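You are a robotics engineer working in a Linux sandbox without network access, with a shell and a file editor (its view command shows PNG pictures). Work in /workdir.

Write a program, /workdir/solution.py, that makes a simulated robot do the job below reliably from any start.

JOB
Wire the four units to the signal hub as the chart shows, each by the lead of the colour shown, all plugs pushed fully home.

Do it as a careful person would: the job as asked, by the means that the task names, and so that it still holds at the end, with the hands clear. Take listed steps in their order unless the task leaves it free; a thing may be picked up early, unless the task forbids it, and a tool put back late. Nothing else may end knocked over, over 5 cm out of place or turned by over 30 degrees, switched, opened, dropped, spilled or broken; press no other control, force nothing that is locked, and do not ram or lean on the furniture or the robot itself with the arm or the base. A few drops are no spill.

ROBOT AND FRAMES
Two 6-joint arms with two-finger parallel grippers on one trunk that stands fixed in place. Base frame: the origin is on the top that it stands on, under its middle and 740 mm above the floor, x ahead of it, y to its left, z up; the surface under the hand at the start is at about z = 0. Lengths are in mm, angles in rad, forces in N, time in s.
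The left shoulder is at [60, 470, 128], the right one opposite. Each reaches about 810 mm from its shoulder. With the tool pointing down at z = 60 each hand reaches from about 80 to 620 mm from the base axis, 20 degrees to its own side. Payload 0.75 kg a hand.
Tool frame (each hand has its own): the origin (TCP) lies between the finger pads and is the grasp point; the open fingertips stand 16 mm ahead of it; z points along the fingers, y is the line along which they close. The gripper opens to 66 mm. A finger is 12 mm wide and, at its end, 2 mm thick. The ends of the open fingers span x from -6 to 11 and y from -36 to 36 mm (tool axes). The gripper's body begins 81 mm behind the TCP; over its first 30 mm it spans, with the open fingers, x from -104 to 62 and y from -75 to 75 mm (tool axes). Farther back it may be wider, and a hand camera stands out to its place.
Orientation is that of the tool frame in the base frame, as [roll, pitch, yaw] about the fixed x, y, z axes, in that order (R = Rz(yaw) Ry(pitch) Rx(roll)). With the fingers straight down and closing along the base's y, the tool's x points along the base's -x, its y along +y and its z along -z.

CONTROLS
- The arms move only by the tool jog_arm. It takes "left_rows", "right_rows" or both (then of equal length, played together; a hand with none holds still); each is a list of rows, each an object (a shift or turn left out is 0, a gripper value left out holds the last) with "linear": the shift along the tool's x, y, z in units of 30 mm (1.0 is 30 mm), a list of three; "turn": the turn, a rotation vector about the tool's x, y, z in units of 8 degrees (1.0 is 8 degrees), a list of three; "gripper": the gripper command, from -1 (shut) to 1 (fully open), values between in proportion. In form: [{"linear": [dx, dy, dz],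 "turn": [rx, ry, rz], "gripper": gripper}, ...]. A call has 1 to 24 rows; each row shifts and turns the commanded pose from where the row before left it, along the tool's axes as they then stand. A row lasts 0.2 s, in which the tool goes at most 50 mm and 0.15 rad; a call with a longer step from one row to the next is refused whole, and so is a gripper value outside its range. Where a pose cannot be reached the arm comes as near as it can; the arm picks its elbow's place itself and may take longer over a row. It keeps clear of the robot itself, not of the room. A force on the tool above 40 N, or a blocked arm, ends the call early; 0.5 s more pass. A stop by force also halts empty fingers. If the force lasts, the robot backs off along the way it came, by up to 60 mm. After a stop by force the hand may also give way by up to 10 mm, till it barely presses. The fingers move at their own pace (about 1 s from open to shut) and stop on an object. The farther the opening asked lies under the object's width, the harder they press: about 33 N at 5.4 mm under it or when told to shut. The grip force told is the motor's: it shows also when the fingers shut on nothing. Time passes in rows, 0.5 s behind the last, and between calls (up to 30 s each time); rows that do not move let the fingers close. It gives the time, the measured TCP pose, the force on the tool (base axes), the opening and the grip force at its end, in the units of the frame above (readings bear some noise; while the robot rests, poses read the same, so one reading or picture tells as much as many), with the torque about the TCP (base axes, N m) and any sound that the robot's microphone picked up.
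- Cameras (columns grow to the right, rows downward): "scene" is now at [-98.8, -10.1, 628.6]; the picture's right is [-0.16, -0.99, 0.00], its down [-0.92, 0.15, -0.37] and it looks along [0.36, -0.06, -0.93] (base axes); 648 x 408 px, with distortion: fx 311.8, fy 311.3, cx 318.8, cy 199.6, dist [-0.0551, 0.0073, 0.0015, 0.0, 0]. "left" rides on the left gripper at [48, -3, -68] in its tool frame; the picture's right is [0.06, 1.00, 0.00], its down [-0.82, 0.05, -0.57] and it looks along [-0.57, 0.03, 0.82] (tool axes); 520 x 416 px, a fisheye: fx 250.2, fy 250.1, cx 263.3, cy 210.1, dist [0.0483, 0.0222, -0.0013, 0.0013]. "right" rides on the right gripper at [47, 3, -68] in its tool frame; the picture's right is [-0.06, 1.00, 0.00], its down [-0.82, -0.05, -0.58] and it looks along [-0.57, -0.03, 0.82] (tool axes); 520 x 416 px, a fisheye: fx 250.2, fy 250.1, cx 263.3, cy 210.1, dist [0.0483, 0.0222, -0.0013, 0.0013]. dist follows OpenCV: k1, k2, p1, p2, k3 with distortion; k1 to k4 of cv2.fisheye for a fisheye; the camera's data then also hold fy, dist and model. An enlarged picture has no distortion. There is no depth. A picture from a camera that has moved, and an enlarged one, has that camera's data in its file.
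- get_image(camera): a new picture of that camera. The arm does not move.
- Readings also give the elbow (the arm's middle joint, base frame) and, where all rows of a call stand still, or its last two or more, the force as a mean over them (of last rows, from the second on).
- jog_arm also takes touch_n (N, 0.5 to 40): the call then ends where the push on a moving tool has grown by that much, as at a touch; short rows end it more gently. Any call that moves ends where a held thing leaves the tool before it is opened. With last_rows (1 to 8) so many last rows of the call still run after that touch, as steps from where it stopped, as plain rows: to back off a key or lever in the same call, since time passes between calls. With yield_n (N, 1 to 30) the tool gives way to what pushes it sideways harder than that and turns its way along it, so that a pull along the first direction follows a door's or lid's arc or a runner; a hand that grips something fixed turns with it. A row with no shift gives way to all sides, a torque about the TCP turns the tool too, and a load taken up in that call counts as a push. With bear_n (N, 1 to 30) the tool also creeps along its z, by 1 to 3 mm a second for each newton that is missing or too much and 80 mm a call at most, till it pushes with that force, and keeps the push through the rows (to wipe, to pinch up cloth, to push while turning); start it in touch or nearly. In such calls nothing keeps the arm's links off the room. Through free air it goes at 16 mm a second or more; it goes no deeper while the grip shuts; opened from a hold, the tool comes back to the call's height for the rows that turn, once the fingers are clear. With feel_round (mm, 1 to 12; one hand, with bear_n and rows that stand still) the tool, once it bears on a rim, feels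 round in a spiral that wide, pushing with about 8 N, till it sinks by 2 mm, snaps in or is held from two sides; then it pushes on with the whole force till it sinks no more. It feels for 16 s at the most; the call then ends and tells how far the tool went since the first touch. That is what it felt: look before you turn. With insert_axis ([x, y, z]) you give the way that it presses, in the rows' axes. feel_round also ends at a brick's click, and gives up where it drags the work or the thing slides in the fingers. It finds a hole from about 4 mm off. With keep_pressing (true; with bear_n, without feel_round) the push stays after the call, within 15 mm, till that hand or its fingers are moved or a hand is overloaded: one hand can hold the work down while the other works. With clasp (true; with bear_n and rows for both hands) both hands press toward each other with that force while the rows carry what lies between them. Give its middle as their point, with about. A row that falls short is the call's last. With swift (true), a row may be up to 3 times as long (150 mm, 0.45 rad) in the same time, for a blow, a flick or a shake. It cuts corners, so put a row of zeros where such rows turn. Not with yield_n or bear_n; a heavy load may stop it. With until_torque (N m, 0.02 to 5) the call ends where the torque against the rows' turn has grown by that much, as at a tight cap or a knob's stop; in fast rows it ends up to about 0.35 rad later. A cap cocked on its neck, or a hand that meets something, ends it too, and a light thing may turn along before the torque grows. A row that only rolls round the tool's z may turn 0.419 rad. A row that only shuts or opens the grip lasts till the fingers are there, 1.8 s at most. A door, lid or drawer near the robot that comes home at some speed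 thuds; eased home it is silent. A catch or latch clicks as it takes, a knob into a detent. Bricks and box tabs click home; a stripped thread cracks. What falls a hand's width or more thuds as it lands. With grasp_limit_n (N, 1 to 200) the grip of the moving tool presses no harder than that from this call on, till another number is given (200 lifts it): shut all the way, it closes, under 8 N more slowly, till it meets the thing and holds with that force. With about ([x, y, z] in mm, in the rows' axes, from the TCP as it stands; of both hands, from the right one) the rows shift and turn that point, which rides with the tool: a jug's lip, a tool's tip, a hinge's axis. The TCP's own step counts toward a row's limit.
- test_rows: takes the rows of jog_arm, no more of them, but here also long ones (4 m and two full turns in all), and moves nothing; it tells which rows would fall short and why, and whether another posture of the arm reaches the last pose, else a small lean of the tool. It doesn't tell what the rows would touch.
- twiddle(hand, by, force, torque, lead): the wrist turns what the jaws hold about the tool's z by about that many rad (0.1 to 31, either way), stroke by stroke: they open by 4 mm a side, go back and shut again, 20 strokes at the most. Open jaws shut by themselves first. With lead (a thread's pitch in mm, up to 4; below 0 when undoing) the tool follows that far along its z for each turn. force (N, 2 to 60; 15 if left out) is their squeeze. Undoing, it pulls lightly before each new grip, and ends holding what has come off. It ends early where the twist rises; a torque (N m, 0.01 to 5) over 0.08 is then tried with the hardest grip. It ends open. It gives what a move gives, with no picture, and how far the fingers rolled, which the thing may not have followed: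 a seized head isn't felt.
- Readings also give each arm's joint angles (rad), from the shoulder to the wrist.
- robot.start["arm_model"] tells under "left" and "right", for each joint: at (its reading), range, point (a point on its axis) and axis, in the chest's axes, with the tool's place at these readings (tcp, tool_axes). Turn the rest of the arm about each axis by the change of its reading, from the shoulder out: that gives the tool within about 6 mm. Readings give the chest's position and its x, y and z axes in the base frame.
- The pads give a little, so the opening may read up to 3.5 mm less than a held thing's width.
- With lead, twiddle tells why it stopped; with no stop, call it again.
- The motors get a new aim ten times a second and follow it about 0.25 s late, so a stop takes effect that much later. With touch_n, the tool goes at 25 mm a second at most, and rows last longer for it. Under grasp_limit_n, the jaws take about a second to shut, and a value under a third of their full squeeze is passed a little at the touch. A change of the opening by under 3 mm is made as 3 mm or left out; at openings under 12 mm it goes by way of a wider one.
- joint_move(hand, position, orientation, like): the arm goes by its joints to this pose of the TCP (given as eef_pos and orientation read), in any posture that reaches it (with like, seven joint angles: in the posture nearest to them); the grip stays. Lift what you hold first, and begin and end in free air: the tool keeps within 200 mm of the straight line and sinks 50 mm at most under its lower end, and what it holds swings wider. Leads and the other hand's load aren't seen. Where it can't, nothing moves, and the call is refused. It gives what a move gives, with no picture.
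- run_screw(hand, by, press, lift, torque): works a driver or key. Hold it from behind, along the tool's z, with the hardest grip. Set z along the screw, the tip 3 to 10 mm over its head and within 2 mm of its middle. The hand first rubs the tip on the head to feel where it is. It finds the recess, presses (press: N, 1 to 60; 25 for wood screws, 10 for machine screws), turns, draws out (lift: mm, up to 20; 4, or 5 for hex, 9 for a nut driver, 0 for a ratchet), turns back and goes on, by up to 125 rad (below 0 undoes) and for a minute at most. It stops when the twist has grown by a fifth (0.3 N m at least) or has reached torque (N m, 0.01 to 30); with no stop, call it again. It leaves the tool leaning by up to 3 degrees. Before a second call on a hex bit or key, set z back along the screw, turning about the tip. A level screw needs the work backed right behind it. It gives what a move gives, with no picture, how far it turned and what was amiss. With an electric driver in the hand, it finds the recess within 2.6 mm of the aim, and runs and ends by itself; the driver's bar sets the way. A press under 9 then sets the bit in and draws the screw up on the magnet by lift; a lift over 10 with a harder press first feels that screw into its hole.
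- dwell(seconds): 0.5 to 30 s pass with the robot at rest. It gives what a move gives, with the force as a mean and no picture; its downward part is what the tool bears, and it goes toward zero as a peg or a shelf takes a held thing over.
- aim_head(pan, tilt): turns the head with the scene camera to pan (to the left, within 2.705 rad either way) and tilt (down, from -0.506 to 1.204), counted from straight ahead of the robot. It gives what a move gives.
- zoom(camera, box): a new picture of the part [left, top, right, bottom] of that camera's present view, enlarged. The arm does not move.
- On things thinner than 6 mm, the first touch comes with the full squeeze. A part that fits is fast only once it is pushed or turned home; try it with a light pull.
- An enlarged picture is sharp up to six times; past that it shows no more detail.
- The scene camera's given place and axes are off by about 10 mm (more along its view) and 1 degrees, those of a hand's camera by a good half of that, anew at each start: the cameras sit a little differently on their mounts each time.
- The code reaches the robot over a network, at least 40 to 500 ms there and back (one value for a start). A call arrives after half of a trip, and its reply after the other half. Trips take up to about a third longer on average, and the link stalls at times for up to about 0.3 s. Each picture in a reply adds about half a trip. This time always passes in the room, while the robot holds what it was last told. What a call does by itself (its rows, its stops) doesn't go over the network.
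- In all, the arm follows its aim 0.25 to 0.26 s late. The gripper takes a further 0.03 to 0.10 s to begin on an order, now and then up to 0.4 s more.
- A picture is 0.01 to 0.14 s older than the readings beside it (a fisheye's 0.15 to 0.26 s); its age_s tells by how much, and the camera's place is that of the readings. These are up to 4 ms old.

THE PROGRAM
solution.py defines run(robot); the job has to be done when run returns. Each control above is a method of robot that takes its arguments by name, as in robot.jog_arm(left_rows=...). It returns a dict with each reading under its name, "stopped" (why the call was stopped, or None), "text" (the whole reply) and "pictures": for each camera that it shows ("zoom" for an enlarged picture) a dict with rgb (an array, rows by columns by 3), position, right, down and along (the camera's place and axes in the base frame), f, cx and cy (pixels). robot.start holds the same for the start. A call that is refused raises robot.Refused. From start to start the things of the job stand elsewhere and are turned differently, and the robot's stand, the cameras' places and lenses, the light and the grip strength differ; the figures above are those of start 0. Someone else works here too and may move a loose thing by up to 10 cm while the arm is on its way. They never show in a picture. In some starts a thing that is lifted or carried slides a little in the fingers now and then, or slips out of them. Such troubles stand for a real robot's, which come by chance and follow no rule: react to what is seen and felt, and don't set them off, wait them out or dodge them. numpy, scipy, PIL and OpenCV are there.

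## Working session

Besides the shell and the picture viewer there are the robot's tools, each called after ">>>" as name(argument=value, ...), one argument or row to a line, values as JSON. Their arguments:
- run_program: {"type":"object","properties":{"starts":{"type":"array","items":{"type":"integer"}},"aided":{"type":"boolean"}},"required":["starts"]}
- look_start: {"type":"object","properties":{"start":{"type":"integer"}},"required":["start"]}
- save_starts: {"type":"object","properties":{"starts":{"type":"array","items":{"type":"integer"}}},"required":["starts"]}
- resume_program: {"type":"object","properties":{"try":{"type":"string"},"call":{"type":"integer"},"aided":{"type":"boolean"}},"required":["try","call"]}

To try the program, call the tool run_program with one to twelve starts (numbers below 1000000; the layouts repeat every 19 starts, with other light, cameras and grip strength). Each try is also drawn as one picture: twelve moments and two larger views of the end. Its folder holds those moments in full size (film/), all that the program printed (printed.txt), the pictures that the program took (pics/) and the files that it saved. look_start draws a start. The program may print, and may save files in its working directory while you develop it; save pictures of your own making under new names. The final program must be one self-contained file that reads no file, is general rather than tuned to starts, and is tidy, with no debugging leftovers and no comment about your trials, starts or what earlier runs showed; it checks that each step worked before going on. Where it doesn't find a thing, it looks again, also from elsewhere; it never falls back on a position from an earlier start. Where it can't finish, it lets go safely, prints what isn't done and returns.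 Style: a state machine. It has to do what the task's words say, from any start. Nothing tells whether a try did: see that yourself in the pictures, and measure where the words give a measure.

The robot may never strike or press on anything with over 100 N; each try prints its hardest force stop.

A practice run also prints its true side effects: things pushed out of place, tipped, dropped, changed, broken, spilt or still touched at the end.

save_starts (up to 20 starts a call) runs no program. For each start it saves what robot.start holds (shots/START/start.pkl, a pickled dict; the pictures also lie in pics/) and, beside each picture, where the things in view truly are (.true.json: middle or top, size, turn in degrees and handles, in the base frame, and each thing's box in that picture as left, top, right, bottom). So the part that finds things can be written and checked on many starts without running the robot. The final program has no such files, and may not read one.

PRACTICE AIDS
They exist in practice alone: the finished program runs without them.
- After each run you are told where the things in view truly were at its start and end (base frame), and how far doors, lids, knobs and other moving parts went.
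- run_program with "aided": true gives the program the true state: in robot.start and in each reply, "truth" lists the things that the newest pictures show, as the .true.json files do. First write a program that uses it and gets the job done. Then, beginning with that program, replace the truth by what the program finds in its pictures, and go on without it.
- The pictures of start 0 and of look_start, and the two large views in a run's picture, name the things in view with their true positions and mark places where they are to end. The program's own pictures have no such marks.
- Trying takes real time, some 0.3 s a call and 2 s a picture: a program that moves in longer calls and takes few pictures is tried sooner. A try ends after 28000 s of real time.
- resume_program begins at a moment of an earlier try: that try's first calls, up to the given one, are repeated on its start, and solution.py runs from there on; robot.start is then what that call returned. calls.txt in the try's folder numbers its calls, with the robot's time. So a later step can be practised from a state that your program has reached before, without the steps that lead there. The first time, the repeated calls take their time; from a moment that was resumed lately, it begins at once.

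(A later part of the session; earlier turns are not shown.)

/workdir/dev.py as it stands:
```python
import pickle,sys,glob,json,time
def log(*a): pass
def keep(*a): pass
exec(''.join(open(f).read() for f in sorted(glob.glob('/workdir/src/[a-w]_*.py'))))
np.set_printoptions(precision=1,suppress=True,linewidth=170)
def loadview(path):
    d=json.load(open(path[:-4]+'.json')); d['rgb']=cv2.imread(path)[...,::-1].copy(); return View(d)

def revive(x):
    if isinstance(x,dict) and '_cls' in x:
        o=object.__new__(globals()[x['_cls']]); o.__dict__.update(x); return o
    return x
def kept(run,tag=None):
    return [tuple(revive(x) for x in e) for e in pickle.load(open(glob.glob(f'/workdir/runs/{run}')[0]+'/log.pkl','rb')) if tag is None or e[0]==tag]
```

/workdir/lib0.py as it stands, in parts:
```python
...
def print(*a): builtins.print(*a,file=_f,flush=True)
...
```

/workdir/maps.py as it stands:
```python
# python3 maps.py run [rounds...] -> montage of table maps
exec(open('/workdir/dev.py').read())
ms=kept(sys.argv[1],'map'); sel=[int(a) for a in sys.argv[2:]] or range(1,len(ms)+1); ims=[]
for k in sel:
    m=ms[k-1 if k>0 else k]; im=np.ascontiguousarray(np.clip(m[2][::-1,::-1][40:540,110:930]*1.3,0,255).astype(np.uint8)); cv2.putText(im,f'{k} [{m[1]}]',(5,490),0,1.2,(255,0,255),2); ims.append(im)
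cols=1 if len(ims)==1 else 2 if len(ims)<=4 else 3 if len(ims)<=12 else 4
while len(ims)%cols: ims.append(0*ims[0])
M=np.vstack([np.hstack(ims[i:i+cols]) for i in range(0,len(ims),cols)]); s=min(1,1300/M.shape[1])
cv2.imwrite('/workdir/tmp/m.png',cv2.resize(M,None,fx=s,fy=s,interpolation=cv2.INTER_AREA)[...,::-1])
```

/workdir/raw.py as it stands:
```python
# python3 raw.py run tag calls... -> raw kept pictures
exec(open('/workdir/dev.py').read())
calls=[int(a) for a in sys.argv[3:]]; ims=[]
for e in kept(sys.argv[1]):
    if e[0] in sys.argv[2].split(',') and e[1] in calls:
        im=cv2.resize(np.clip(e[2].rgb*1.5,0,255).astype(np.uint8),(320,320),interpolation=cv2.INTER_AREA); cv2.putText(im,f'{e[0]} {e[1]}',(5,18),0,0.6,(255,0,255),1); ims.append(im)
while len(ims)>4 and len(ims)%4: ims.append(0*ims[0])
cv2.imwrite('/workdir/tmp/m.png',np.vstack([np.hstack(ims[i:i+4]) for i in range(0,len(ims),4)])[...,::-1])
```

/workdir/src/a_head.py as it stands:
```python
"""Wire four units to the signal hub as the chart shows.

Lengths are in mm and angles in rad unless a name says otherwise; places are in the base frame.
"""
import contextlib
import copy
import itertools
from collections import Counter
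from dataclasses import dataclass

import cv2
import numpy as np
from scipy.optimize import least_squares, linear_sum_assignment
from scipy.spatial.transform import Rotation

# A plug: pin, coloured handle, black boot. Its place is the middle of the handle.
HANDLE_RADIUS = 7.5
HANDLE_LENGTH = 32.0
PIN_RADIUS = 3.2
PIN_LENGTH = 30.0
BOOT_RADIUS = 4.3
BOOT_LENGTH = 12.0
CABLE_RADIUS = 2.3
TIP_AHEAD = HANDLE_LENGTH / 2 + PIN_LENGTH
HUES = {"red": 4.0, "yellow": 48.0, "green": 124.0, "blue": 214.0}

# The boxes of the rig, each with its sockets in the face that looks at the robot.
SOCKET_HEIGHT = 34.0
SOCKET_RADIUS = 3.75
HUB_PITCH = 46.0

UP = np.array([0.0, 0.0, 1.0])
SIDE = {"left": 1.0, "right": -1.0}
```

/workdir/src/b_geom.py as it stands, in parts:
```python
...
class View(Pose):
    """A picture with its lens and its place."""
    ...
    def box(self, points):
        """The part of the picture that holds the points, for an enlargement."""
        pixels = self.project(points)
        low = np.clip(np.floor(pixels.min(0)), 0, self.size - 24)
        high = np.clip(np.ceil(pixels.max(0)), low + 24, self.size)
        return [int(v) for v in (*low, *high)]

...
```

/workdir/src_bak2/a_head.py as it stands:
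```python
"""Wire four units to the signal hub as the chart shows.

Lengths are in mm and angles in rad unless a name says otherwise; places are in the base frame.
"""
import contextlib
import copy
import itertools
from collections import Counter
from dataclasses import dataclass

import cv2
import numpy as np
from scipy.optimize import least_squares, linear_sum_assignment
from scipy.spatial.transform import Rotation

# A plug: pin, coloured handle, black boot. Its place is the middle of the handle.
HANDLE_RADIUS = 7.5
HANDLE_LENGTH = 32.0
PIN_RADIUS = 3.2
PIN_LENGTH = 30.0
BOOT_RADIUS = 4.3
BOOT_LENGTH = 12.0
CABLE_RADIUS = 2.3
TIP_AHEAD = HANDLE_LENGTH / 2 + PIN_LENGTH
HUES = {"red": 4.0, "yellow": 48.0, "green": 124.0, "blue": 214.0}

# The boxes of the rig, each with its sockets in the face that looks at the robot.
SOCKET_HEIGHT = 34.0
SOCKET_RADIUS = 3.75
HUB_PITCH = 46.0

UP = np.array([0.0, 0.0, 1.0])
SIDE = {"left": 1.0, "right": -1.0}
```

View /workdir/tmp/m.png

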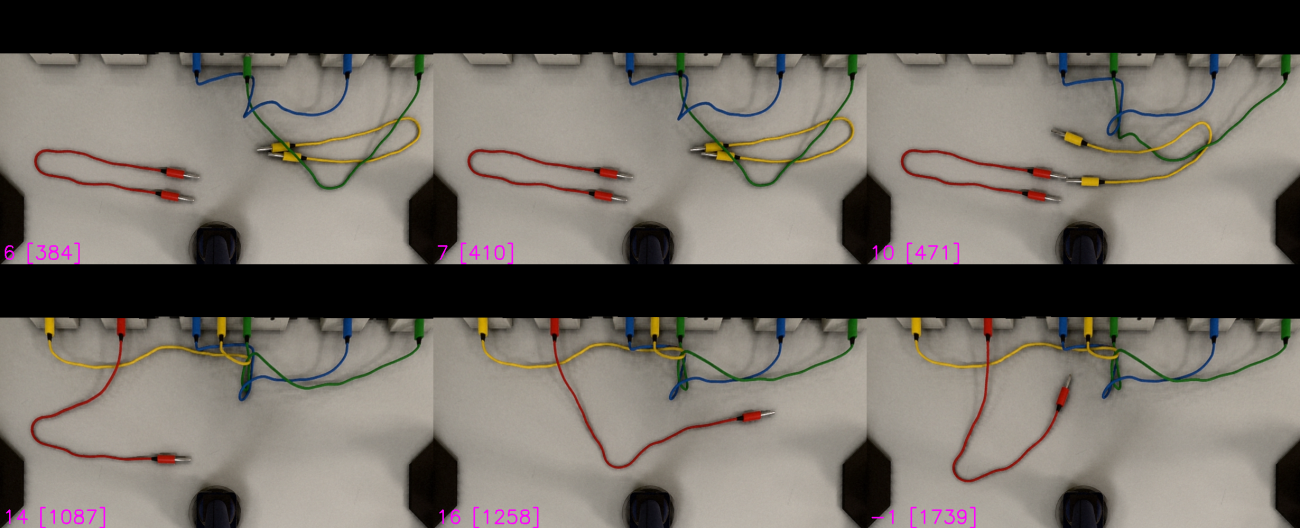

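```bash
cd /workdir && awk -F'[][]' '$2>=1280 && $2<=1420' runs/027_start31/out.txt | grep -v " fit " | cut -c1-150 | head -135
```

```text
[1280] settle 1 [-1.8  2.9  0.4]
[1281] step 3.0 F0.0 -31.6 [9.4 5.6] [-0.2 -0.1 -1.7]
[1282] step 3.0 F0.0 -36.3 [8.6 3.5] [ 3.6  7.7 -2.1]
[1283] step 3.0 F0.0 -40.5 [ 3.2 -0.7] [ 3.7 10.3 -3. ]
[1284] step 3.0 F0.0 -43.5 [3.1 0.8] [ 4.  10.  -3.3]
[1285] step 3.0 F0.0 -45.9 [2.4 1.1] [ 4.1 10.4 -3.5]
[1286] step 3.0 F0.0 -48.1 [1.9 1.9] [ 4.2 10.4 -4.3]
[1287] step 3.0 F0.0 -49.7 [1.4 1.4] [ 5.2 10.6 -4.4]
[1288] step 3.0 F0.0 -51.6 [2.5 1.7] [ 3.5  7.7 -1.6]
[1289] step 3.0 F0.0 -52.9 [2.3 1.5] [ 3.4  8.8 -2.8]
[1290] step 3.0 F0.0 -55.5 [2.4 1. ] [ 3.6  9.8 -3.1]
[1291] step 3.0 F0.0 -57.8 [ 1.7 -0. ] [ 3.3 10.9 -3. ]
[1292] step 3.0 F0.0 -60.5 [ 1.1 -0.1] [ 2.9 10.1 -3.3]
[1294] held [ 0.1  0.2 13.5] [-42.9  -0.4  29.9] 20.85
[1294] socket 72 72 3.83
[1294] socket moved [0.  0.4 0.4]
[1295] step 3.0 F0.0 -62.6 [0.9 0.5] [ 2.7  9.6 -2.8]
[1296] step 3.0 F0.0 -64.0 [1.3 0.6] [ 2.7  7.7 -3.1]
[1297] step 3.0 F0.0 -64.9 [1.6 0.6] [ 3.   8.1 -3.7]
[1298] step 3.0 F0.0 -67.3 [0.4 0.1] [ 2.   5.1 -4.4]
[1299] step 3.0 F0.0 -70.0 [1.3 0.2] [ 4.1  7.7 -3.2]
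[1300] step 3.0 F0.0 -72.3 [0.6 0.2] [ 2.8 10.2 -1.7]
[1301] step 3.0 F0.0 -74.2 [0.1 0.4] [ 3.2 10.4 -3.2]
[1302] step 3.0 F0.0 -76.4 [0.6 0.4] [ 2.2  8.2 -2.6]
[1303] step 3.0 F0.0 -78.0 [0.4 0.1] [ 3.3  8.7 -4.2]
[1304] step 3.0 F0.0 -79.8 [0.7 0.4] [ 2.6  6.8 -4.3]
[1305] step 3.0 F0.0 -82.1 [0.5 0.3] [ 2.1  3.6 -4.1]
[1306] step 3.0 F0.0 -83.7 [0.6 0.8] [ 2.3  6.7 -2.7]
[1308] held [ 0.1  0.2 13.5] [-42.9  -0.3  29.9] 20.93
[1308] socket 72 72 3.83
[1308] socket moved [ 0.  -0.3  1.2]
[1309] step 2.0 F0.0 -86.6 [-0.6 -1.2] [ 3.1  9.6 -2.6]
[1310] step 2.0 F0.0 -89.8 [ 0.2 -1.1] [ 1.9  7.6 -3.8]
[1311] step 2.0 F0.0 -91.3 [ 0.6 -0.1] [ 3.8 10.  -3.7]
[1312] step 2.0 F0.0 -93.2 [ 0.5 -0. ] [ 2.4  5.4 -4.5]
[1313] step 2.0 F0.0 -95.8 [1.2 0.1] [ 3.3  9.2 -3.1]
[1314] step 2.0 F0.0 -99.2 [1.4 0.5] [ 3.1 10.3 -3. ]
[1315] step 2.0 F0.0 -104.4 [1.2 0.9] [ 2.  10.1 -3.8]
[1316] step 2.0 F0.0 -108.5 [1.7 1.1] [ 2.3 10.7 -3.5]
[1317] step 2.0 F0.0 -112.0 [0.7 1.9] [ 2.6 10.2 -3.8]
[1318] step 2.0 F0.0 -117.1 [1. 2.] [ 1.9  8.5 -2.4]
[1319] step 2.0 F0.0 -121.0 [-0.1  0.4] [ 0.9  9.1 -3.3]
[1320] step 2.0 F0.0 -126.0 [0.8 0.5] [ 0.8  6.1 -3.2]
[1321] step 1.8 F0.0 -130.1 [1.1 0.7] [ 2.2  7.2 -1.9]
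[1322] step 1.8 F0.5 -132.5 [0.5 0.1] [-0.2  7.8 -2.2]
[1323] step 1.8 F1.0 -133.1 [-0.  -0.5] [ 2.1  8.9 -2.1]
[1324] step 1.8 F2.0 -132.6 [-1.  -0.5] [ 0.4  4.2 -2.2]
[1325] step 1.8 F4.0 -129.1 [-3.3 -0.2] [-0.8  1.  -3.2]
[1326] step 1.8 F4.0 -126.2 [-3.6  0.1] [-1.  -4.6 -3.6]
[1327] step 1.8 F4.0 -122.8 [-1.1  1. ] [ 0.3 -5.2 -0.6]
[1328] step 1.8 F4.0 -119.7 [-0.5  2.3] [-1.6 -6.7 -0.7]
[1329] step 1.8 F4.0 -117.1 [0.1 2.9] [-0.8 -5.9 -0.9]
[1330] step 1.8 F4.0 -115.2 [0.6 3.4] [-1.8 -6.9  1.1]
[1331] step 1.8 F4.0 -113.6 [2.6 3.8] [-1.6 -1.   1.2]
[1332] step 1.8 F4.0 -110.4 [1.5 3.4] [-1.3 -4.7  0.8]
[1333] step 1.8 F4.0 -108.1 [0.9 3.5] [-1.3 -5.6 -0.5]
[1334] step 1.8 F4.0 -105.0 [0.5 4. ] [-1.8 -7.5  0.2]
[1335] step 1.8 F4.0 -102.1 [0.8 4. ] [-0.6 -5.1  0.9]
[1336] step 1.8 F4.0 -98.8 [0.6 4.8] [-1.6 -7.9  0.9]
[1337] step 1.8 F4.0 -96.4 [2.1 5.9] [-2.3 -8.5  1.1]
[1338] step 1.8 F4.0 -92.5 [2.2 6. ] [-3.7 -8.   0.5]
[1339] step 1.8 F4.0 -89.1 [2.  5.6] [-2.2 -7.6  0.8]
[1340] step 1.8 F4.0 -85.3 [1.  5.5] [-1.8 -5.1  1.3]
[1341] step 1.8 F4.0 -81.8 [1.6 6.4] [-2.1 -8.6  0.2]
[1342] step 1.8 F4.0 -79.5 [1.7 6.2] [-2.9 -7.9  0.3]
[1343] step 1.8 F4.0 -76.9 [1.6 6.2] [-2.6 -6.7  1.7]
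[1344] step 1.8 F4.0 -74.2 [1.5 6. ] [-2.8 -8.   0.3]
[1345] step 1.8 F4.0 -72.0 [1.6 6. ] [-2.9 -8.4  1.3]
[1346] step 1.8 F4.0 -69.8 [1.6 5.8] [-3.  -8.   0.3]
[1347] step 1.8 F4.0 -67.8 [1.8 5.5] [-2.7 -8.9  0.9]
[1348] step 1.8 F4.0 -65.4 [2.  6.2] [-3.4 -8.4  0.4]
[1349] step 1.8 F4.0 -63.1 [1.8 6.1] [-2.8 -8.6  0. ]
[1350] step 1.8 F4.0 -60.9 [1.8 6.2] [-3.  -9.   0.4]
[1351] step 1.8 F4.0 -58.7 [1.3 6.1] [-3.2 -7.   1. ]
[1352] step 1.8 F4.0 -56.8 [0.6 6. ] [-2.5 -8.   0.3]
[1353] step 1.8 F4.0 -55.0 [1.9 6.9] [-3.4 -9.3  0.4]
[1354] step 1.8 F4.0 -53.2 [1.6 6.6] [-2.8 -8.2  0.2]
[1355] step 1.8 F4.0 -51.2 [1.1 6.2] [-4.2 -7.8  1.3]
[1356] step 1.8 F4.0 -49.5 [1.7 7.1] [-3.  -9.1  0.8]
[1357] step 1.8 F4.0 -47.4 [1.1 6.9] [-3.5 -8.6  0.2]
[1358] step 1.8 F4.0 -45.4 [3.5 8.3] [-3.9 -8.9 -0.8]
[1359] step 1.8 F4.0 -43.6 [2.8 8.2] [-3.9 -7.5  1. ]
[1360] step 1.8 F4.0 -41.6 [2.5 7.5] [-3.6 -6.3  1.9]
[1361] step 1.8 F4.0 -40.1 [2.1 7. ] [-1.7 -6.6  1.3]
[1362] step 1.8 F4.0 -37.8 [1.6 6.5] [-2.5 -6.9  1.2]
[1363] step 1.8 F4.0 -35.0 [1.3 6. ] [-3.5 -8.2  1. ]
[1364] step 1.8 F4.0 -32.1 [0.2 6.2] [-4.4 -7.6  0. ]
[1365] step 1.8 F4.0 -28.7 [1.1 7.3] [-3.2 -7.7 -0.4]
[1366] step 1.8 F4.0 -25.4 [1.5 7.6] [-3.4 -9.  -0.8]
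[1367] step 1.8 F4.0 -22.5 [0.6 8. ] [-3.7 -6.7  1.6]
[1368] step 1.8 F4.0 -19.4 [0.6 8.4] [-3.9 -8.3  1.4]
[1369] step 1.8 F4.0 -16.0 [2.6 8.7] [-3.8 -8.4  0.1]
[1370] step 1.8 F4.0 -13.6 [2.9 8. ] [-3.  -8.3  0.1]
[1371] step 1.8 F4.0 -12.0 [2.5 8.3] [-4.7 -8.5 -0.3]
[1372] step 1.8 F4.0 -9.8 [1.7 7.4] [-4.2 -7.   1.7]
[1373] step 1.8 F4.0 -7.9 [1.  7.5] [-3.6 -5.5  1.4]
[1374] step 1.8 F4.0 -6.2 [0.4 7.4] [-5.  -6.4  0.8]
[1375] step 1.8 F4.0 -4.4 [0.9 7.3] [-4.6 -8.4  0.3]
[1376] step 1.8 F4.0 -2.1 [2.8 8.4] [-3.4 -9.2 -0.7]
[1377] step 1.8 F4.0 0.2 [2.9 8.6] [-5.4 -8.7 -0.1]
[1378] step 1.8 F4.0 2.2 [3.2 8.3] [-4.8 -8.5  0. ]
[1379] step 1.8 F4.0 2.3 [3.3 8.3] [-5.  -9.3 -0.7]
[1380] step 1.8 F6.0 2.4 [3.3 8.3] [-5.6 -2.1  1.6]
[1381] step 1.8 F8.0 2.4 [3.3 8.3] [-9.  -4.3  1.2]
[1382] step 1.8 F10.0 2.5 [3.5 8.3] [-11.5  -6.3   2.6]
[1386] settle 1 [-2.2  0.5 -0.1]
[1387] step 3.0 F0.0 -31.6 [9.5 5.3] [ 0.2  1.1 -1.8]
[1388] step 3.0 F0.0 -36.6 [8.1 2.6] [ 3.1  8.4 -3.2]
[1389] step 3.0 F0.0 -41.7 [ 3.8 -0.4] [ 5.3  9.7 -4.3]
[1390] step 3.0 F0.0 -45.6 [4.  0.7] [ 3.6 10.1 -3.7]
[1391] step 3.0 F0.0 -48.3 [4.  1.9] [ 3.3 10.6 -3.6]
[1392] step 3.0 F0.0 -49.8 [2.9 1.7] [ 4.7  9.7 -3.1]
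[1393] step 3.0 F0.0 -52.2 [1.5 1.1] [ 3.5 10.7 -3.2]
[1394] step 3.0 F0.0 -55.1 [2.2 1.1] [ 3.9  9.4 -2.8]
[1395] step 3.0 F0.0 -57.9 [2.7 1.3] [ 3.8  6.8 -3.3]
[1396] step 3.0 F0.0 -59.6 [2.3 0.6] [ 4.7 10.3 -4.1]
[1397] step 3.0 F0.0 -61.0 [1.9 1.8] [ 4.4 10.3 -3.8]
[1398] step 3.0 F0.0 -62.8 [0.9 0.8] [ 3.8 10.4 -2.3]
[1400] held [ 0.   0.2 13.5] [-42.9  -0.1  29.9] 20.91
[1400] socket 72 72 3.81
[1400] socket moved [-0.   0.1  0.5]
[1401] step 3.0 F0.0 -65.6 [0.6 1.4] [ 2.5  4.2 -3. ]
[1402] step 3.0 F0.0 -66.2 [0.6 1.4] [ 2.8  5.8 -3.1]
[1403] step 3.0 F0.0 -66.5 [0.6 1.3] [ 3.4  8.8 -1.4]
[1404] step 3.0 F0.0 -67.8 [0.9 1.2] [ 2.6  5.3 -2.5]
[1405] step 3.0 F0.0 -69.9 [1.2 0.7] [ 1.8  7.1 -1. ]
[1406] step 3.0 F0.0 -71.5 [-0.3 -0.8] [ 3.   7.7 -0.6]
[1407] step 3.0 F0.0 -73.7 [ 0.4 -0.6] [ 2.   5.1 -1.9]
[1408] step 3.0 F0.0 -77.1 [ 1.8 -0.7] [ 2.8  8.2 -2.4]
[1409] step 3.0 F0.0 -80.6 [ 0.8 -1.8] [ 3.5  9.7 -4.5]
[1410] step 3.0 F0.0 -84.4 [ 1.2 -0.9] [ 2.5  8.2 -4.8]
[1411] step 3.0 F0.0 -87.9 [1.1 0.3] [ 3.2  9.8 -3.9]
[1412] step 3.0 F0.0 -92.2 [0.9 0.4] [ 2.6  9.  -1.8]
[1414] held [ 0.1  0.2 13.5] [-42.9  -0.1  29.9] 20.94
[1414] socket 72 72 3.83
```

```bash
cd /workdir && grep -E "REPLY stopped" runs/027_start31/out.txt | cut -c1-900; awk -F'[][]' '$2>=425 && $2<=510' runs/027_start24/out.txt | grep -v " fit " | sed -e 's/Plug(colour=//g; s/array//g'| cut -c1-250 | head -90; grep -n "^\[4[34][0-9]\]" runs/027_start31/out.txt | grep -v fit | cut -c1-200
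```

```text
[440]    REPLY stopped in row 12 (right hand): the force on the tool passed its limit at 40 N (the readings are from after the stop); the commanded pose is now the measured one ['stopped in row 12 (right hand): the force on the tool passed its limit at 40 N (the readings are from after the stop); the commanded pose is now the measured one']
[426] settle 5 [ 0.1  2.2 -5.9]
[430] settle 4 [ 0.  -3.7  0.1]
[431] grip 13.6 True
[433] STATE insert
[435] held [-1.7  0.4 17.7] [-44.4   0.5  34.9] 21.95
[436]    REPLY stopped in row 9 (left hand): the force on the tool passed its limit at 40 N (the readings are from after the stop); the commanded pose is now the measured one ['stopped in row 9 (left hand): the force on the tool passed its limit at 4
[436] SETBACK the left arm was held up on its way
[436] STATE recover
[436] STATE put_away
[437] STATE lay_down
[438] SETBACK the fingers are 2.9 mm apart and do not hold what they should
[438] STATE recover
[438] STATE set_down
[441] settle 3 [ 1.5  1.3 -2.4]
[443] settle 2 [-0.6  1.3 -1.8]
[443] STATE withdraw
[446] STATE choose
[448] ROUND 7 home [2, 6, 7] {2: 30.0, 6: 31.0, 7: 31.5}
[448] plugs red [(1.4, [68.0, 77.0], -67), (1.4, [148.0, 60.0], -67), (0.47, [79.0, 316.0], -38), (0.44, [119.0, 125.0], 131), (0.4, [106.0, 164.0], -46), (0.4, [98.0, 202.0], 118), (0.39, [92.0, 253.0], -57), (0.38, [96.0, 223.0], 69)]
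[448] plugs yellow [(1.38, [102.0, -20.0], 71), (1.38, [144.0, -34.0], 69), (0.76, [132.0, -77.0], -100), (0.74, [130.0, -80.0], -105), (0.62, [116.0, -137.0], -159), (0.61, [116.0, -114.0], 95), (0.45, [68.0, -258.0], 38), (0.41, [43.0, -274.0], 170
[448] plugs blue [(1.38, [367.0, -194.0], -1), (1.29, [282.0, 12.0], 57), (0.63, [183.0, -138.0], -148)]
[448]   option blue [281.5  12.5] left (1.0, 0.0, Grasp(tilt=22.0, roll=0.0, skew=0.0, ahead=-12.0)) True 2.03
[448]   option blue [281.5  12.5] right (1.0, 0.0, Grasp(tilt=22.0, roll=0.0, skew=0.0, ahead=-12.0)) False 5.03
[448] TASK left 'blue', centre=([281.5,  12.5,   7.5]), axis=([0.6, 0.8, 0. ])) Grasp(tilt=22.0, roll=0.0, skew=0.0, ahead=-12.0) 0 None
[448] STATE pick
[452] lying [282.9  14.6   5.5] 55.16 0.51 moved [ 1.4  2.1 -2. ]
[455] settle 3 [-0.1  0.5 -0.4]
[457] lying [282.6  14.1   5.9] 55.25 -0.09 moved [-0.3 -0.5  0.4]
[462] settle 5 [-0.4 -0.6 -1.2]
[465] settle 3 [ 0.3  1.9 -0.2]
[466] grip 13.3 True
[468] STATE insert
[470] held [-10.1   0.5  16.1] [-53.    0.6  32.8] 21.3
[470] SETBACK a cable rides on the pin
[470] STATE recover
[470] STATE put_away
[471] STATE lay_down
[472]    REPLY stopped in row 6 (left hand): the force on the tool passed its limit at 43 N (the readings are from after the stop); the commanded pose is now the measured one ['stopped in row 6 (left hand): the force on the tool passed its limit at 4
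[472] SETBACK the left arm was held up on its way
[472] STATE recover
[472] STATE set_down
[473] settle 1 [-0.9 -0.   1.4]
[474] settle 1 [-0.2  0.3  2.9]
[474] STATE withdraw
[476]    REPLY stopped in row 6 (left hand): the force on the tool passed its limit at 41 N (the readings are from after the stop); the commanded pose is now the measured one ['stopped in row 6 (left hand): the force on the tool passed its limit at 4
[476] SETBACK the left arm was held up on its way
[476] STATE recover
[476] STATE withdraw
[478]    REPLY stopped in row 5 (left hand): the force on the tool passed its limit at 47 N (the readings are from after the stop); the commanded pose is now the measured one ['stopped in row 5 (left hand): the force on the tool passed its limit at 4
[478] SETBACK the left arm was held up on its way
[478] STATE recover
[478] STATE withdraw
[480]    REPLY stopped in row 5 (left hand): the force on the tool passed its limit at 61 N (the readings are from after the stop); the commanded pose is now the measured one ['stopped in row 5 (left hand): the force on the tool passed its limit at 6
[480] SETBACK the left arm was held up on its way
[480] STATE recover
[480] STATE withdraw
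[482]    REPLY stopped in row 5 (left hand): the force on the tool passed its limit at 57 N (the readings are from after the stop); the commanded pose is now the measured one ['stopped in row 5 (left hand): the force on the tool passed its limit at 5
[482] SETBACK the left arm was held up on its way
[482] STATE recover
[482] STATE withdraw
[485] STATE choose
[487] ROUND 8 home [2, 6, 7] {2: 29.5, 6: 31.0, 7: 31.5}
[487] plugs red [(1.4, [68.0, 76.0], -67), (1.4, [148.0, 60.0], -67), (0.81, [131.0, 103.0], 115), (0.47, [79.0, 316.0], -38), (0.4, [106.0, 164.0], -46), (0.4, [98.0, 202.0], 118), (0.4, [90.0, 284.0], -108), (0.39, [94.0, 248.0], -57)]
[487] plugs yellow [(1.38, [104.0, -19.0], 70), (1.38, [143.0, -34.0], 67), (0.75, [127.0, -78.0], -103), (0.61, [109.0, -127.0], -108), (0.6, [114.0, -102.0], 95), (0.43, [52.0, -273.0], 14), (0.42, [68.0, -255.0], 42), (0.37, [90.0, -170.0], -129)]
[487] plugs blue [(1.39, [367.0, -194.0], -1), (1.33, [281.0, 62.0], 54), (0.64, [166.0, -120.0], -127)]
[487] TASK left 'blue', centre=([287.4,  70.7,   3.3]), axis=([0.6, 0.8, 0. ])) Grasp(tilt=24.0, roll=0.0, skew=0.0, ahead=-55.0) None 'blue', centre=([229.2, 124.4,   7.5]), axis=([0.5, 0.9, 0. ]))
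[487] STATE pick
[494] settle 5 [ 0.1 -1.2  3.3]
[496] settle 2 [ 0.3 -1.3 -0.1]
[497] grip 2.6 True
[499] STATE lay_down
[500]    REPLY stopped in row 5 (left hand): the force on the tool passed its limit at 46 N (the readings are from after the stop); the commanded pose is now the measured one ['stopped in row 5 (left hand): the force on the tool passed its limit at 4
[500] SETBACK the left arm was held up on its way
[500] STATE recover
[500] STATE set_down
[502] settle 2 [-0.9  2.9 -3.3]
[503] settle 1 [-0.7  1.5 -1.3]
[503] STATE withdraw
[505]    REPLY stopped in row 7 (left hand): the force on the tool passed its limit at 40 N (the readings are from after the stop); the commanded pose is now the measured one ['stopped in row 7 (left hand): the force on the tool passed its limit at 4
[505] SETBACK the left arm was held up on its way
[505] STATE recover
[505] STATE withdraw
[508] STATE choose
[510] ROUND 9 home [2, 6, 7] {2: 29.5, 6: 31.5, 7: 30.5}
[510] plugs red [(1.4, [148.0, 60.0], -67), (1.4, [68.0, 77.0], -67), (0.46, [79.0, 316.0], -38), (0.42, [119.0, 124.0], 131), (0.41, [100.0, 185.0], 77), (0.4, [106.0, 163.0], -46), (0.4, [98.0, 201.0], 118), (0.4, [92.0, 263.0], -57)]
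[510] plugs yellow [(1.38, [104.0, -19.0], 70), (1.37, [138.0, -34.0], 61), (0.77, [116.0, -74.0], -118), (0.54, [107.0, -127.0], 163), (0.49, [112.0, -107.0], -157)]
[510] plugs blue [(1.39, [367.0, -194.0], -1), (1.36, [244.0, 78.0], 57), (0.68, [160.0, -117.0], -138)]
[510]   option blue [244.5  78. ] left (0.0, 0.0, Grasp(tilt=22.0, roll=0.0, skew=0.0, ahead=0.0)) True 1.49
[510]   option blue [244.5  78. ] right (0.0, 0.0, Grasp(tilt=22.0, roll=0.0, skew=0.0, ahead=0.0)) False 4.49
[510] TASK left 'blue', centre=([244.5,  78. ,   7.5]), axis=([0.6, 0.8, 0. ])) Grasp(tilt=22.0, roll=0.0, skew=0.0, ahead=0.0) 0 None
436:[430] lying [ 181.5 -140.7    6.9] 74.98 -0.32 moved [-0.5  4.3 -0.6]
437:[432] settle 2 [0.9 1.9 0.4]
441:[434] lying [ 181.4 -140.8    7.2] 74.93 -0.19 moved [-0.1 -0.1  0.3]
442:[435] settle 1 [-0.6  0.4  1.4]
443:[436] settle 1 [ 1.1  0.3 -0.3]
444:[437] grip 13.3 True
445:[439] STATE lay_down
446:[440]    REPLY stopped in row 12 (right hand): the force on the tool passed its limit at 40 N (the readings are from after the stop); the commanded pose is now the measured one ['stopped in row 12
447:[440] SETBACK the right arm was held up on its way
448:[440] STATE recover
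449:[440] STATE set_down
450:[440] settle 0 [0.  0.  3.6]
451:[442] settle 2 [-0.5  0.3  0.5]
452:[442] STATE withdraw
453:[445] STATE choose
454:[447] ROUND 9 home [0, 2, 6, 7] {0: 31.5, 2: 31.5, 6: 32.0, 7: 31.5}
455:[447] plugs red [(1.4, [109.0, 88.0], -102), (1.4, [152.0, 78.0], -100)]
456:[447] plugs yellow [(1.4, [179.0, -80.0], 95), (1.29, [222.0, -91.0], 98), (0.74, [232.0, -138.0], -75), (0.72, [184.0, -126.0], -89), (0.57, [232.0, -177.0], 75), (0.39, [204.0, -342.0], 30), (0.
457:[447] TASK right Plug(colour='yellow', centre=array([224. , -80.9,   3.3]), axis=array([-0.1,  1. ,  0. ])) Grasp(tilt=24.0, roll=0.0, skew=0.0, ahead=-55.0) None Plug(colour='yellow', centre=arra
458:[447] STATE pick
```

```bash
cd /workdir && python3 maps.py 027_start24 4 5 6 7 8 9 12 14 -1; awk -F'[][]' '$2>=405 && $2<=426' runs/027_start24/out.txt | grep -v " fit " | sed -e 's/Plug(colour=//g; s/array//g'| cut -c1-200 | head -30; python3 - <<'E'
exec(open('/workdir/dev.py').read())
np.set_printoptions(precision=3,suppress=True)
for e in kept('027_start24','jog'):
    if 430<=e[1]<=437 or 470<=e[1]<=485: print(e[1],e[2],e[3],e[4],e[5],e[7])
E
```

```text
[405] step 2.0 F14.0 22.3 [-0.1 -0.1] [-20.   -8.5   0.7]
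[406] step 2.0 F17.0 27.8 [-0.5  0.4] [-18.5  -4.8  -4.5]
[407]    REPLY None ['heard: snap']
[407] step 2.0 F17.0 32.4 [-0.3  0.3] [-18.7  -5.1  -2.5]
[408] STATE withdraw
[411] STATE choose
[413] ROUND 6 home [2, 6, 7] {2: 30.0, 6: 31.5, 7: 31.5}
[413] plugs red [(1.4, [148.0, 60.0], -67), (1.4, [68.0, 77.0], -67), (0.46, [79.0, 316.0], -38), (0.42, [118.0, 124.0], 131), (0.39, [108.0, 156.0], 87), (0.39, [93.0, 254.0], -57), (0.38, [102.0, 17
[413] plugs yellow [(1.38, [102.0, -20.0], 69), (1.38, [144.0, -33.0], 71), (0.76, [132.0, -78.0], -100), (0.61, [131.0, -82.0], -100), (0.44, [68.0, -258.0], 38), (0.41, [43.0, -274.0], 170), (0.38, 
[413] plugs blue [(1.38, [367.0, -194.0], -1), (1.36, [247.0, -67.0], 71), (0.68, [206.0, -208.0], 13)]
[413]   option blue [247. -67.] left (3.465355267836934, 0.8701171725988388, Grasp(tilt=22.0, roll=-13.0, skew=-30.0, ahead=0.0)) True 4.92
[413]   option blue [247. -67.] right (2.158138086864104, 1.3248047535307705, Grasp(tilt=22.0, roll=0.0, skew=-15.0, ahead=0.0)) False 6.61
[413] TASK left 'blue', centre=([247. , -67. ,   7.5]), axis=([0.3, 0.9, 0. ])) Grasp(tilt=22.0, roll=-13.0, skew=-30.0, ahead=0.0) 0 None
[413] STATE pick
[417] lying [249.6 -66.1   5. ] 71.54 0.88 moved [ 2.6  0.9 -2.5]
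[419] settle 2 [ 1.3 -0.9  0.4]
[421] lying [249.2 -66.3   5.5] 71.48 0.51 moved [-0.4 -0.2  0.6]
[426] settle 5 [ 0.1  2.2 -5.9]
430 left [ 1.404  0.887  0.889 -0.49   1.429  2.215] [ 1.408  0.918  0.862 -0.499  1.438  2.206] [  2.6 -19.9   0.3] 33.4
431 left [ 1.404  0.887  0.889 -0.49   1.429  2.215] [ 1.405  0.919  0.858 -0.499  1.445  2.208] [ 0.8 -2.3  0.8] 13.6
432 left [ 1.415  0.95   0.772 -0.496  1.504  2.192] [ 1.407  0.965  0.747 -0.5    1.518  2.187] [-1.8 18.4 -0.2] 13.6
433 left [ 1.415  0.925  0.621 -0.494  1.663  2.116] [ 1.413  0.971  0.605 -0.503  1.672  2.114] [ 0.7 -0.8 -4.9] 13.6
436 left [ 1.303  0.234  1.789 -0.473  1.088  1.448] [ 1.334  0.281  1.73  -0.499  1.048  1.509] [ 0.2 -2.2 -1.6] 3.0
437 left [ 1.34   0.279  1.732 -0.5    1.049  1.515] [ 1.334  0.282  1.728 -0.499  1.05   1.509] [ 1.6 -1.7 -0.6] 3.0
471 left [ 1.3    0.908  0.71  -0.35   1.866  2.184] [ 1.295  0.917  0.731 -0.356  1.865  2.187] [ 1.6 -5.8 -0.3] 13.4
472 left [ 1.295  0.376  1.608 -0.317  1.466  2.367] [ 1.266  0.635  1.237 -0.364  1.573  2.255] [ 4.5  0.2 -5.3] 13.4
473 left [ 1.266  0.658  1.265 -0.365  1.53   2.27 ] [ 1.267  0.654  1.254 -0.362  1.541  2.272] [ 3.9 -6.6  1.4] 13.4
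474 left [ 1.266  0.682  1.287 -0.366  1.487  2.288] [ 1.268  0.671  1.279 -0.366  1.499  2.292] [ 4.8 -8.7  3.7] 13.4
475 left [ 1.266  0.682  1.287 -0.366  1.487  2.288] [ 1.268  0.672  1.281 -0.366  1.491  2.291] [ 5.6 -8.1  2.4] 22.1
476 left [ 1.283  0.56   1.066 -0.366  1.805  2.202] [ 1.265  0.648  1.186 -0.369  1.603  2.207] [  6.  -10.5  -3.8] 21.8
477 left [ 1.265  0.648  1.186 -0.369  1.603  2.207] [ 1.265  0.648  1.188 -0.369  1.601  2.209] [  6.5 -10.3  -4.4] 22.2
478 left [ 1.28   0.593  0.88  -0.385  1.949  2.104] [ 1.259  0.656  1.119 -0.367  1.661  2.155] [ 7.7 -9.1 -7.6] 21.4
479 left [ 1.259  0.656  1.119 -0.367  1.661  2.155] [ 1.261  0.656  1.122 -0.368  1.659  2.157] [ 5.6 -8.3 -8. ] 22.1
480 left [ 1.275  0.636  0.755 -0.395  2.03   2.041] [ 1.253  0.68   1.031 -0.362  1.732  2.095] [  4.8  -6.7 -12.7] 21.0
481 left [ 1.253  0.68   1.031 -0.362  1.732  2.095] [ 1.255  0.683  1.029 -0.363  1.733  2.099] [ -0.7   7.4 -12.3] 23.4
482 left [ 1.27   0.681  0.629 -0.402  2.118  1.976] [ 1.236  0.717  0.919 -0.367  1.806  2.092] [  6.8 -12.9  -9.9] 19.8
483 left [ 1.236  0.717  0.919 -0.367  1.806  2.092] [ 1.236  0.719  0.915 -0.366  1.806  2.09 ] [  0.8   9.9 -15.3] 24.0
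484 left [ 1.262  0.659  0.618 -0.406  2.152  1.99 ] [ 1.269  0.685  0.572 -0.416  2.19   1.976] [ 0.2  0.4 -4.4] 25.9
485 left [ 0.246 -0.588  1.928 -0.047  1.846  0.197] [ 0.228 -0.597  1.909 -0.034  1.862  0.183] [ 4.3 -0.9  4.1] 25.9
```

View /workdir/tmp/m.png

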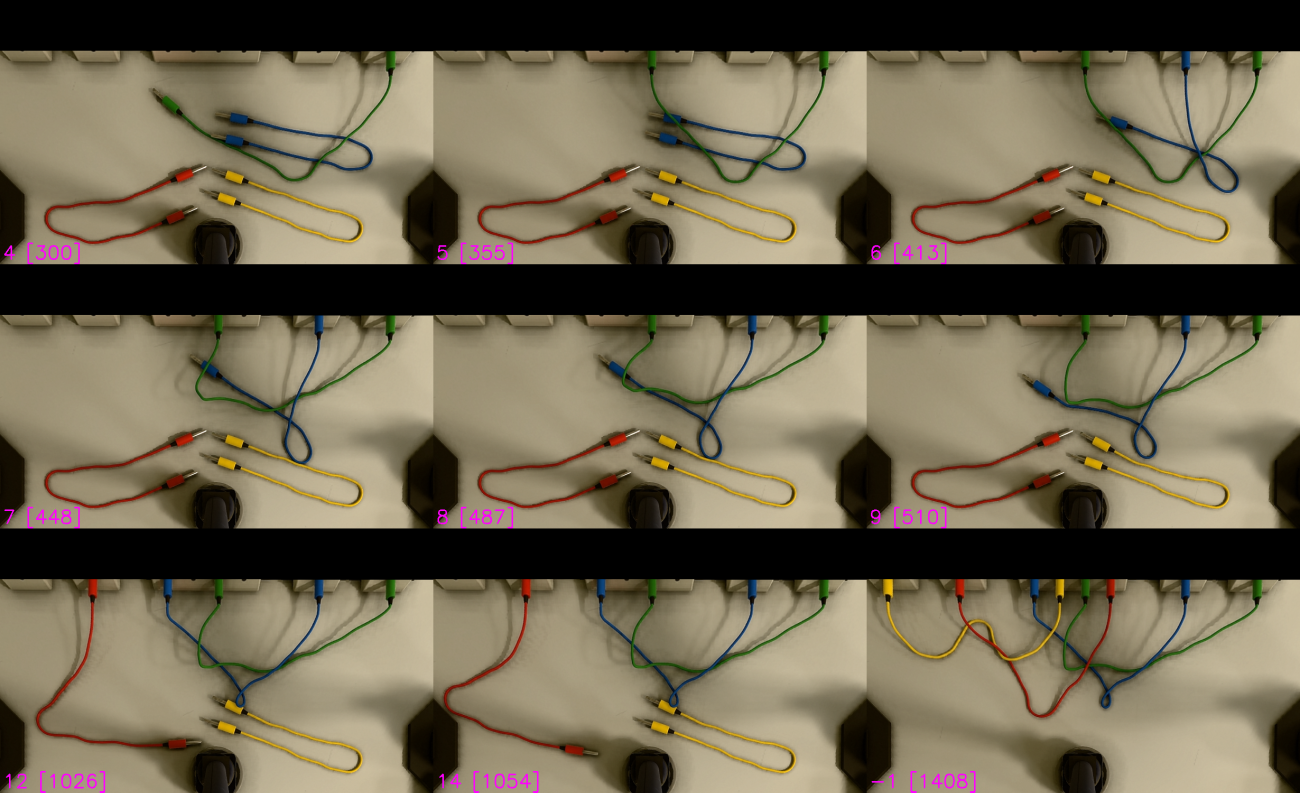

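```bash
cd /workdir && python3 raw.py 027_start24 held,lying 417 421 435 452 457 470 1021 1030; cat runs/027_start24/calls.txt | sed -n '476,480p' | cut -c1-200; awk -F'[][]' '$2>=1015 && $2<=1060' runs/027_start24/out.txt | grep -E "TASK|SETB|REPLY" | sed -e 's/Plug(colour=//g; s/array//g'| cut -c1-200
```

```text
476 512.6 s jog_arm
477 514.8 s jog_arm
478 516.3 s jog_arm
479 520.1 s jog_arm
480 522.0 s jog_arm
[1017] TASK left 'red', centre=([72. , 73.5,  7.5]), axis=([ 0.1, -1. ,  0. ])) Grasp(tilt=22.0, roll=0.0, skew=0.0, ahead=0.0) 3 None
[1021] SETBACK the red plug does not show where it was seen
[1026] TASK left 'red', centre=([72. , 73.5,  7.5]), axis=([ 0.1, -1. ,  0. ])) Grasp(tilt=22.0, roll=0.0, skew=0.0, ahead=-7.0) 3 None
[1030] SETBACK the red plug does not show where it was seen
[1035] TASK left 'red', centre=([72.3, 61.3,  3.3]), axis=([ 0.1, -1. ,  0. ])) Grasp(tilt=24.0, roll=0.0, skew=0.0, ahead=-55.0) None 'red', centre=([273.1, -70.9,   7.5]), axis=([ 0.5, -0.9,  0. ]))
[1047] SETBACK the left arm was held up on its way
[1054] TASK left 'red', centre=([ 60. , 142. ,   7.5]), axis=([-0.2, -1. ,  0. ])) Grasp(tilt=22.0, roll=0.0, skew=0.0, ahead=0.0) 3 None
```

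View /workdir/tmp/m.png

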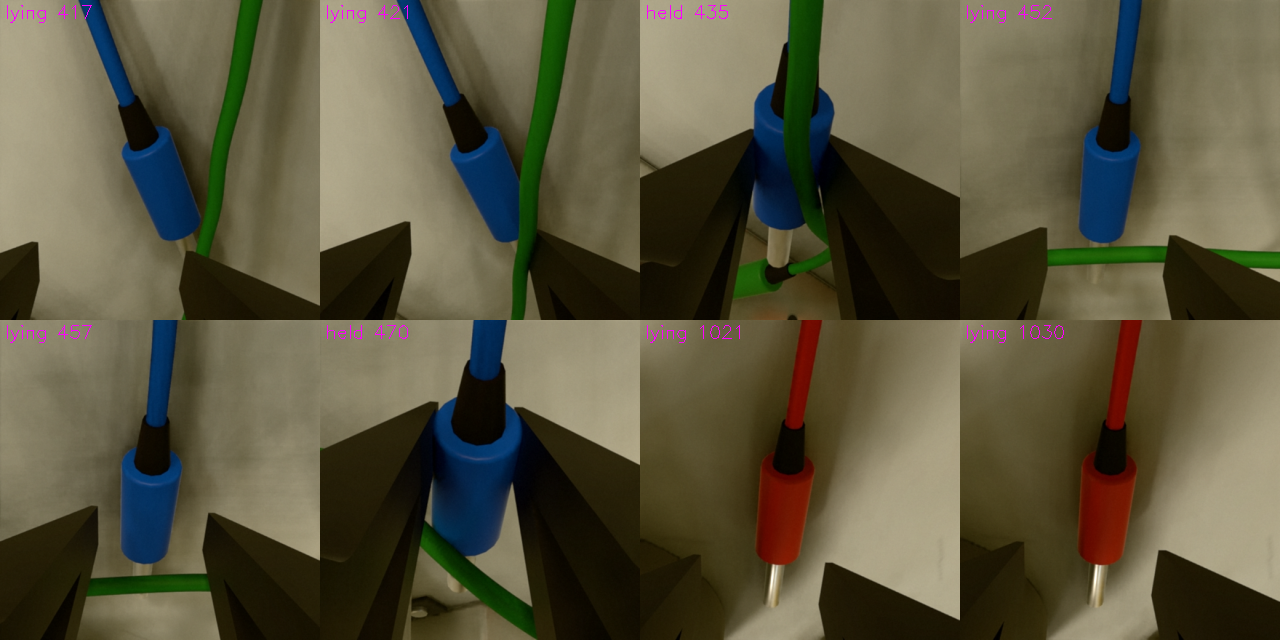

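```bash
cd /workdir && cat mkexp.py; cat > tmp/body.py <<'E'
def run(robot):
    from PIL import Image
    def save(n, r):
        Image.fromarray(next(iter(r['pictures'].values()))['rgb']).save(n + '.png')
    save('a', robot.get_image(camera='left'))
    v = View(robot.get_image(camera='scene')['pictures']['scene'])
    p = np.array(robot.start['left_eef_pos'])
    print(p, robot.start['left_orientation'])
    save('b', robot.zoom(camera='scene', box=v.box([p + [x, y, z] for x in (-90, 90) for y in (-90, 90) for z in (-30, 80)])))
E
cat src/a_head.py src/b_geom.py tmp/body.py > solution.py
```

```text
# python3 mkexp.py run call body.py -> solution.py that resumes with calibration and aims at that call
import sys,pickle,glob,subprocess
exec(open('dev.py').read())
run,call=sys.argv[1],int(sys.argv[2])
ks=pickle.load(open(glob.glob(f'runs/{run}')[0]+'/log.pkl','rb'))
st=[e for e in ks if e[0]=='state' and e[1]<=call][-1][2]
for e in ks:
    if e[0]=='jog' and e[1]<=call: st['arms'][e[2]=='right']['aim']=e[3]
model=pickle.load(open('shots/%d/start.pkl'%(int(run.split('start')[1])%19),'rb'))
open('tmp/exp.py','w').write('import base64\nRESUME=pickle.loads(base64.b64decode(%r))\n'%__import__('base64').b64encode(pickle.dumps((call,st)))+(open(sys.argv[3]).read() if len(sys.argv)>3 else ''))
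subprocess.run(['python3','build.py','dev','tmp/exp.py'])
```

>>> resume_program(
  try="027_start24",
  call=480,
)

```text
start 24: the program ran to its end; ended at 523 s after 3 calls; force stops 5, the hardest at 61 N; side effects: tr green lead is still touched; picture: runs/028_start24/film.png
truly, at the start (base frame, mm): yellow jack lead middle [66.0, -170.0, 3.0]; yellow jack plug middle [96.0, -12.0, 8.0], turned -8.0 degrees; yellow jack plug middle [138.0, -26.0, 8.0], turned -14.0 degrees; red jack lead middle [34.0, 245.0, 3.0]; red jack plug middle [91.0, 94.0, 8.0], turned -155.0 degrees; red jack plug middle [130.0, 115.0, 8.0], turned 33.0 degrees; blue jack lead middle [195.0, -185.0, 3.0]; blue jack plug middle [205.0, -25.0, 8.0], turned 163.0 degrees; blue jack plug middle [248.0, -34.0, 8.0], turned 146.0 degrees; green jack lead middle [309.0, 346.0, 3.0]; green jack plug middle [273.0, 192.0, 8.0], turned 164.0 degrees; green jack plug middle [317.0, 184.0, 8.0], turned -10.0 degrees; wiring chart middle [558.0, -85.0, 133.0], turned -93.0 degrees
truly, at the end (base frame, mm): yellow jack lead middle [64.0, -169.0, 3.0]; yellow jack plug middle [96.0, -12.0, 8.0], turned 11.0 degrees; yellow jack plug middle [138.0, -26.0, 8.0], turned -19.0 degrees; red jack lead middle [61.0, 212.0, 3.0]; red jack plug middle [63.0, 69.0, 8.0], turned -159.0 degrees; red jack plug middle [142.0, 52.0, 8.0], turned 61.0 degrees; blue jack lead middle [198.0, -101.0, 15.0]; blue jack plug middle [348.0, -185.0, 34.0], turned -92.0 degrees; blue jack plug middle [275.0, 68.0, 8.0], turned 144.0 degrees; green jack lead middle [266.0, -96.0, 60.0]; green jack plug middle [347.0, -315.0, 34.0], turned -91.0 degrees; green jack plug middle [347.0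, -3.0, 35.0], turned 82.0 degrees; wiring chart middle [558.0, -85.0, 133.0], turned -93.0 degrees
[274.3  41.2 103.9] [3.061, 0.465, -2.314]
```

```bash
cd /workdir && python3 -c "
import cv2,numpy as np
a=cv2.imread('runs/028_start24/a.png');b=cv2.imread('runs/028_start24/b.png')
b=cv2.resize(b,(int(b.shape[1]*520/b.shape[0]),520)); a=cv2.resize(a,(650,520))
cv2.imwrite('tmp/m.png',np.clip(np.hstack([a,b])*2.0,0,255).astype(np.uint8))"
```

```text
(no output)
```

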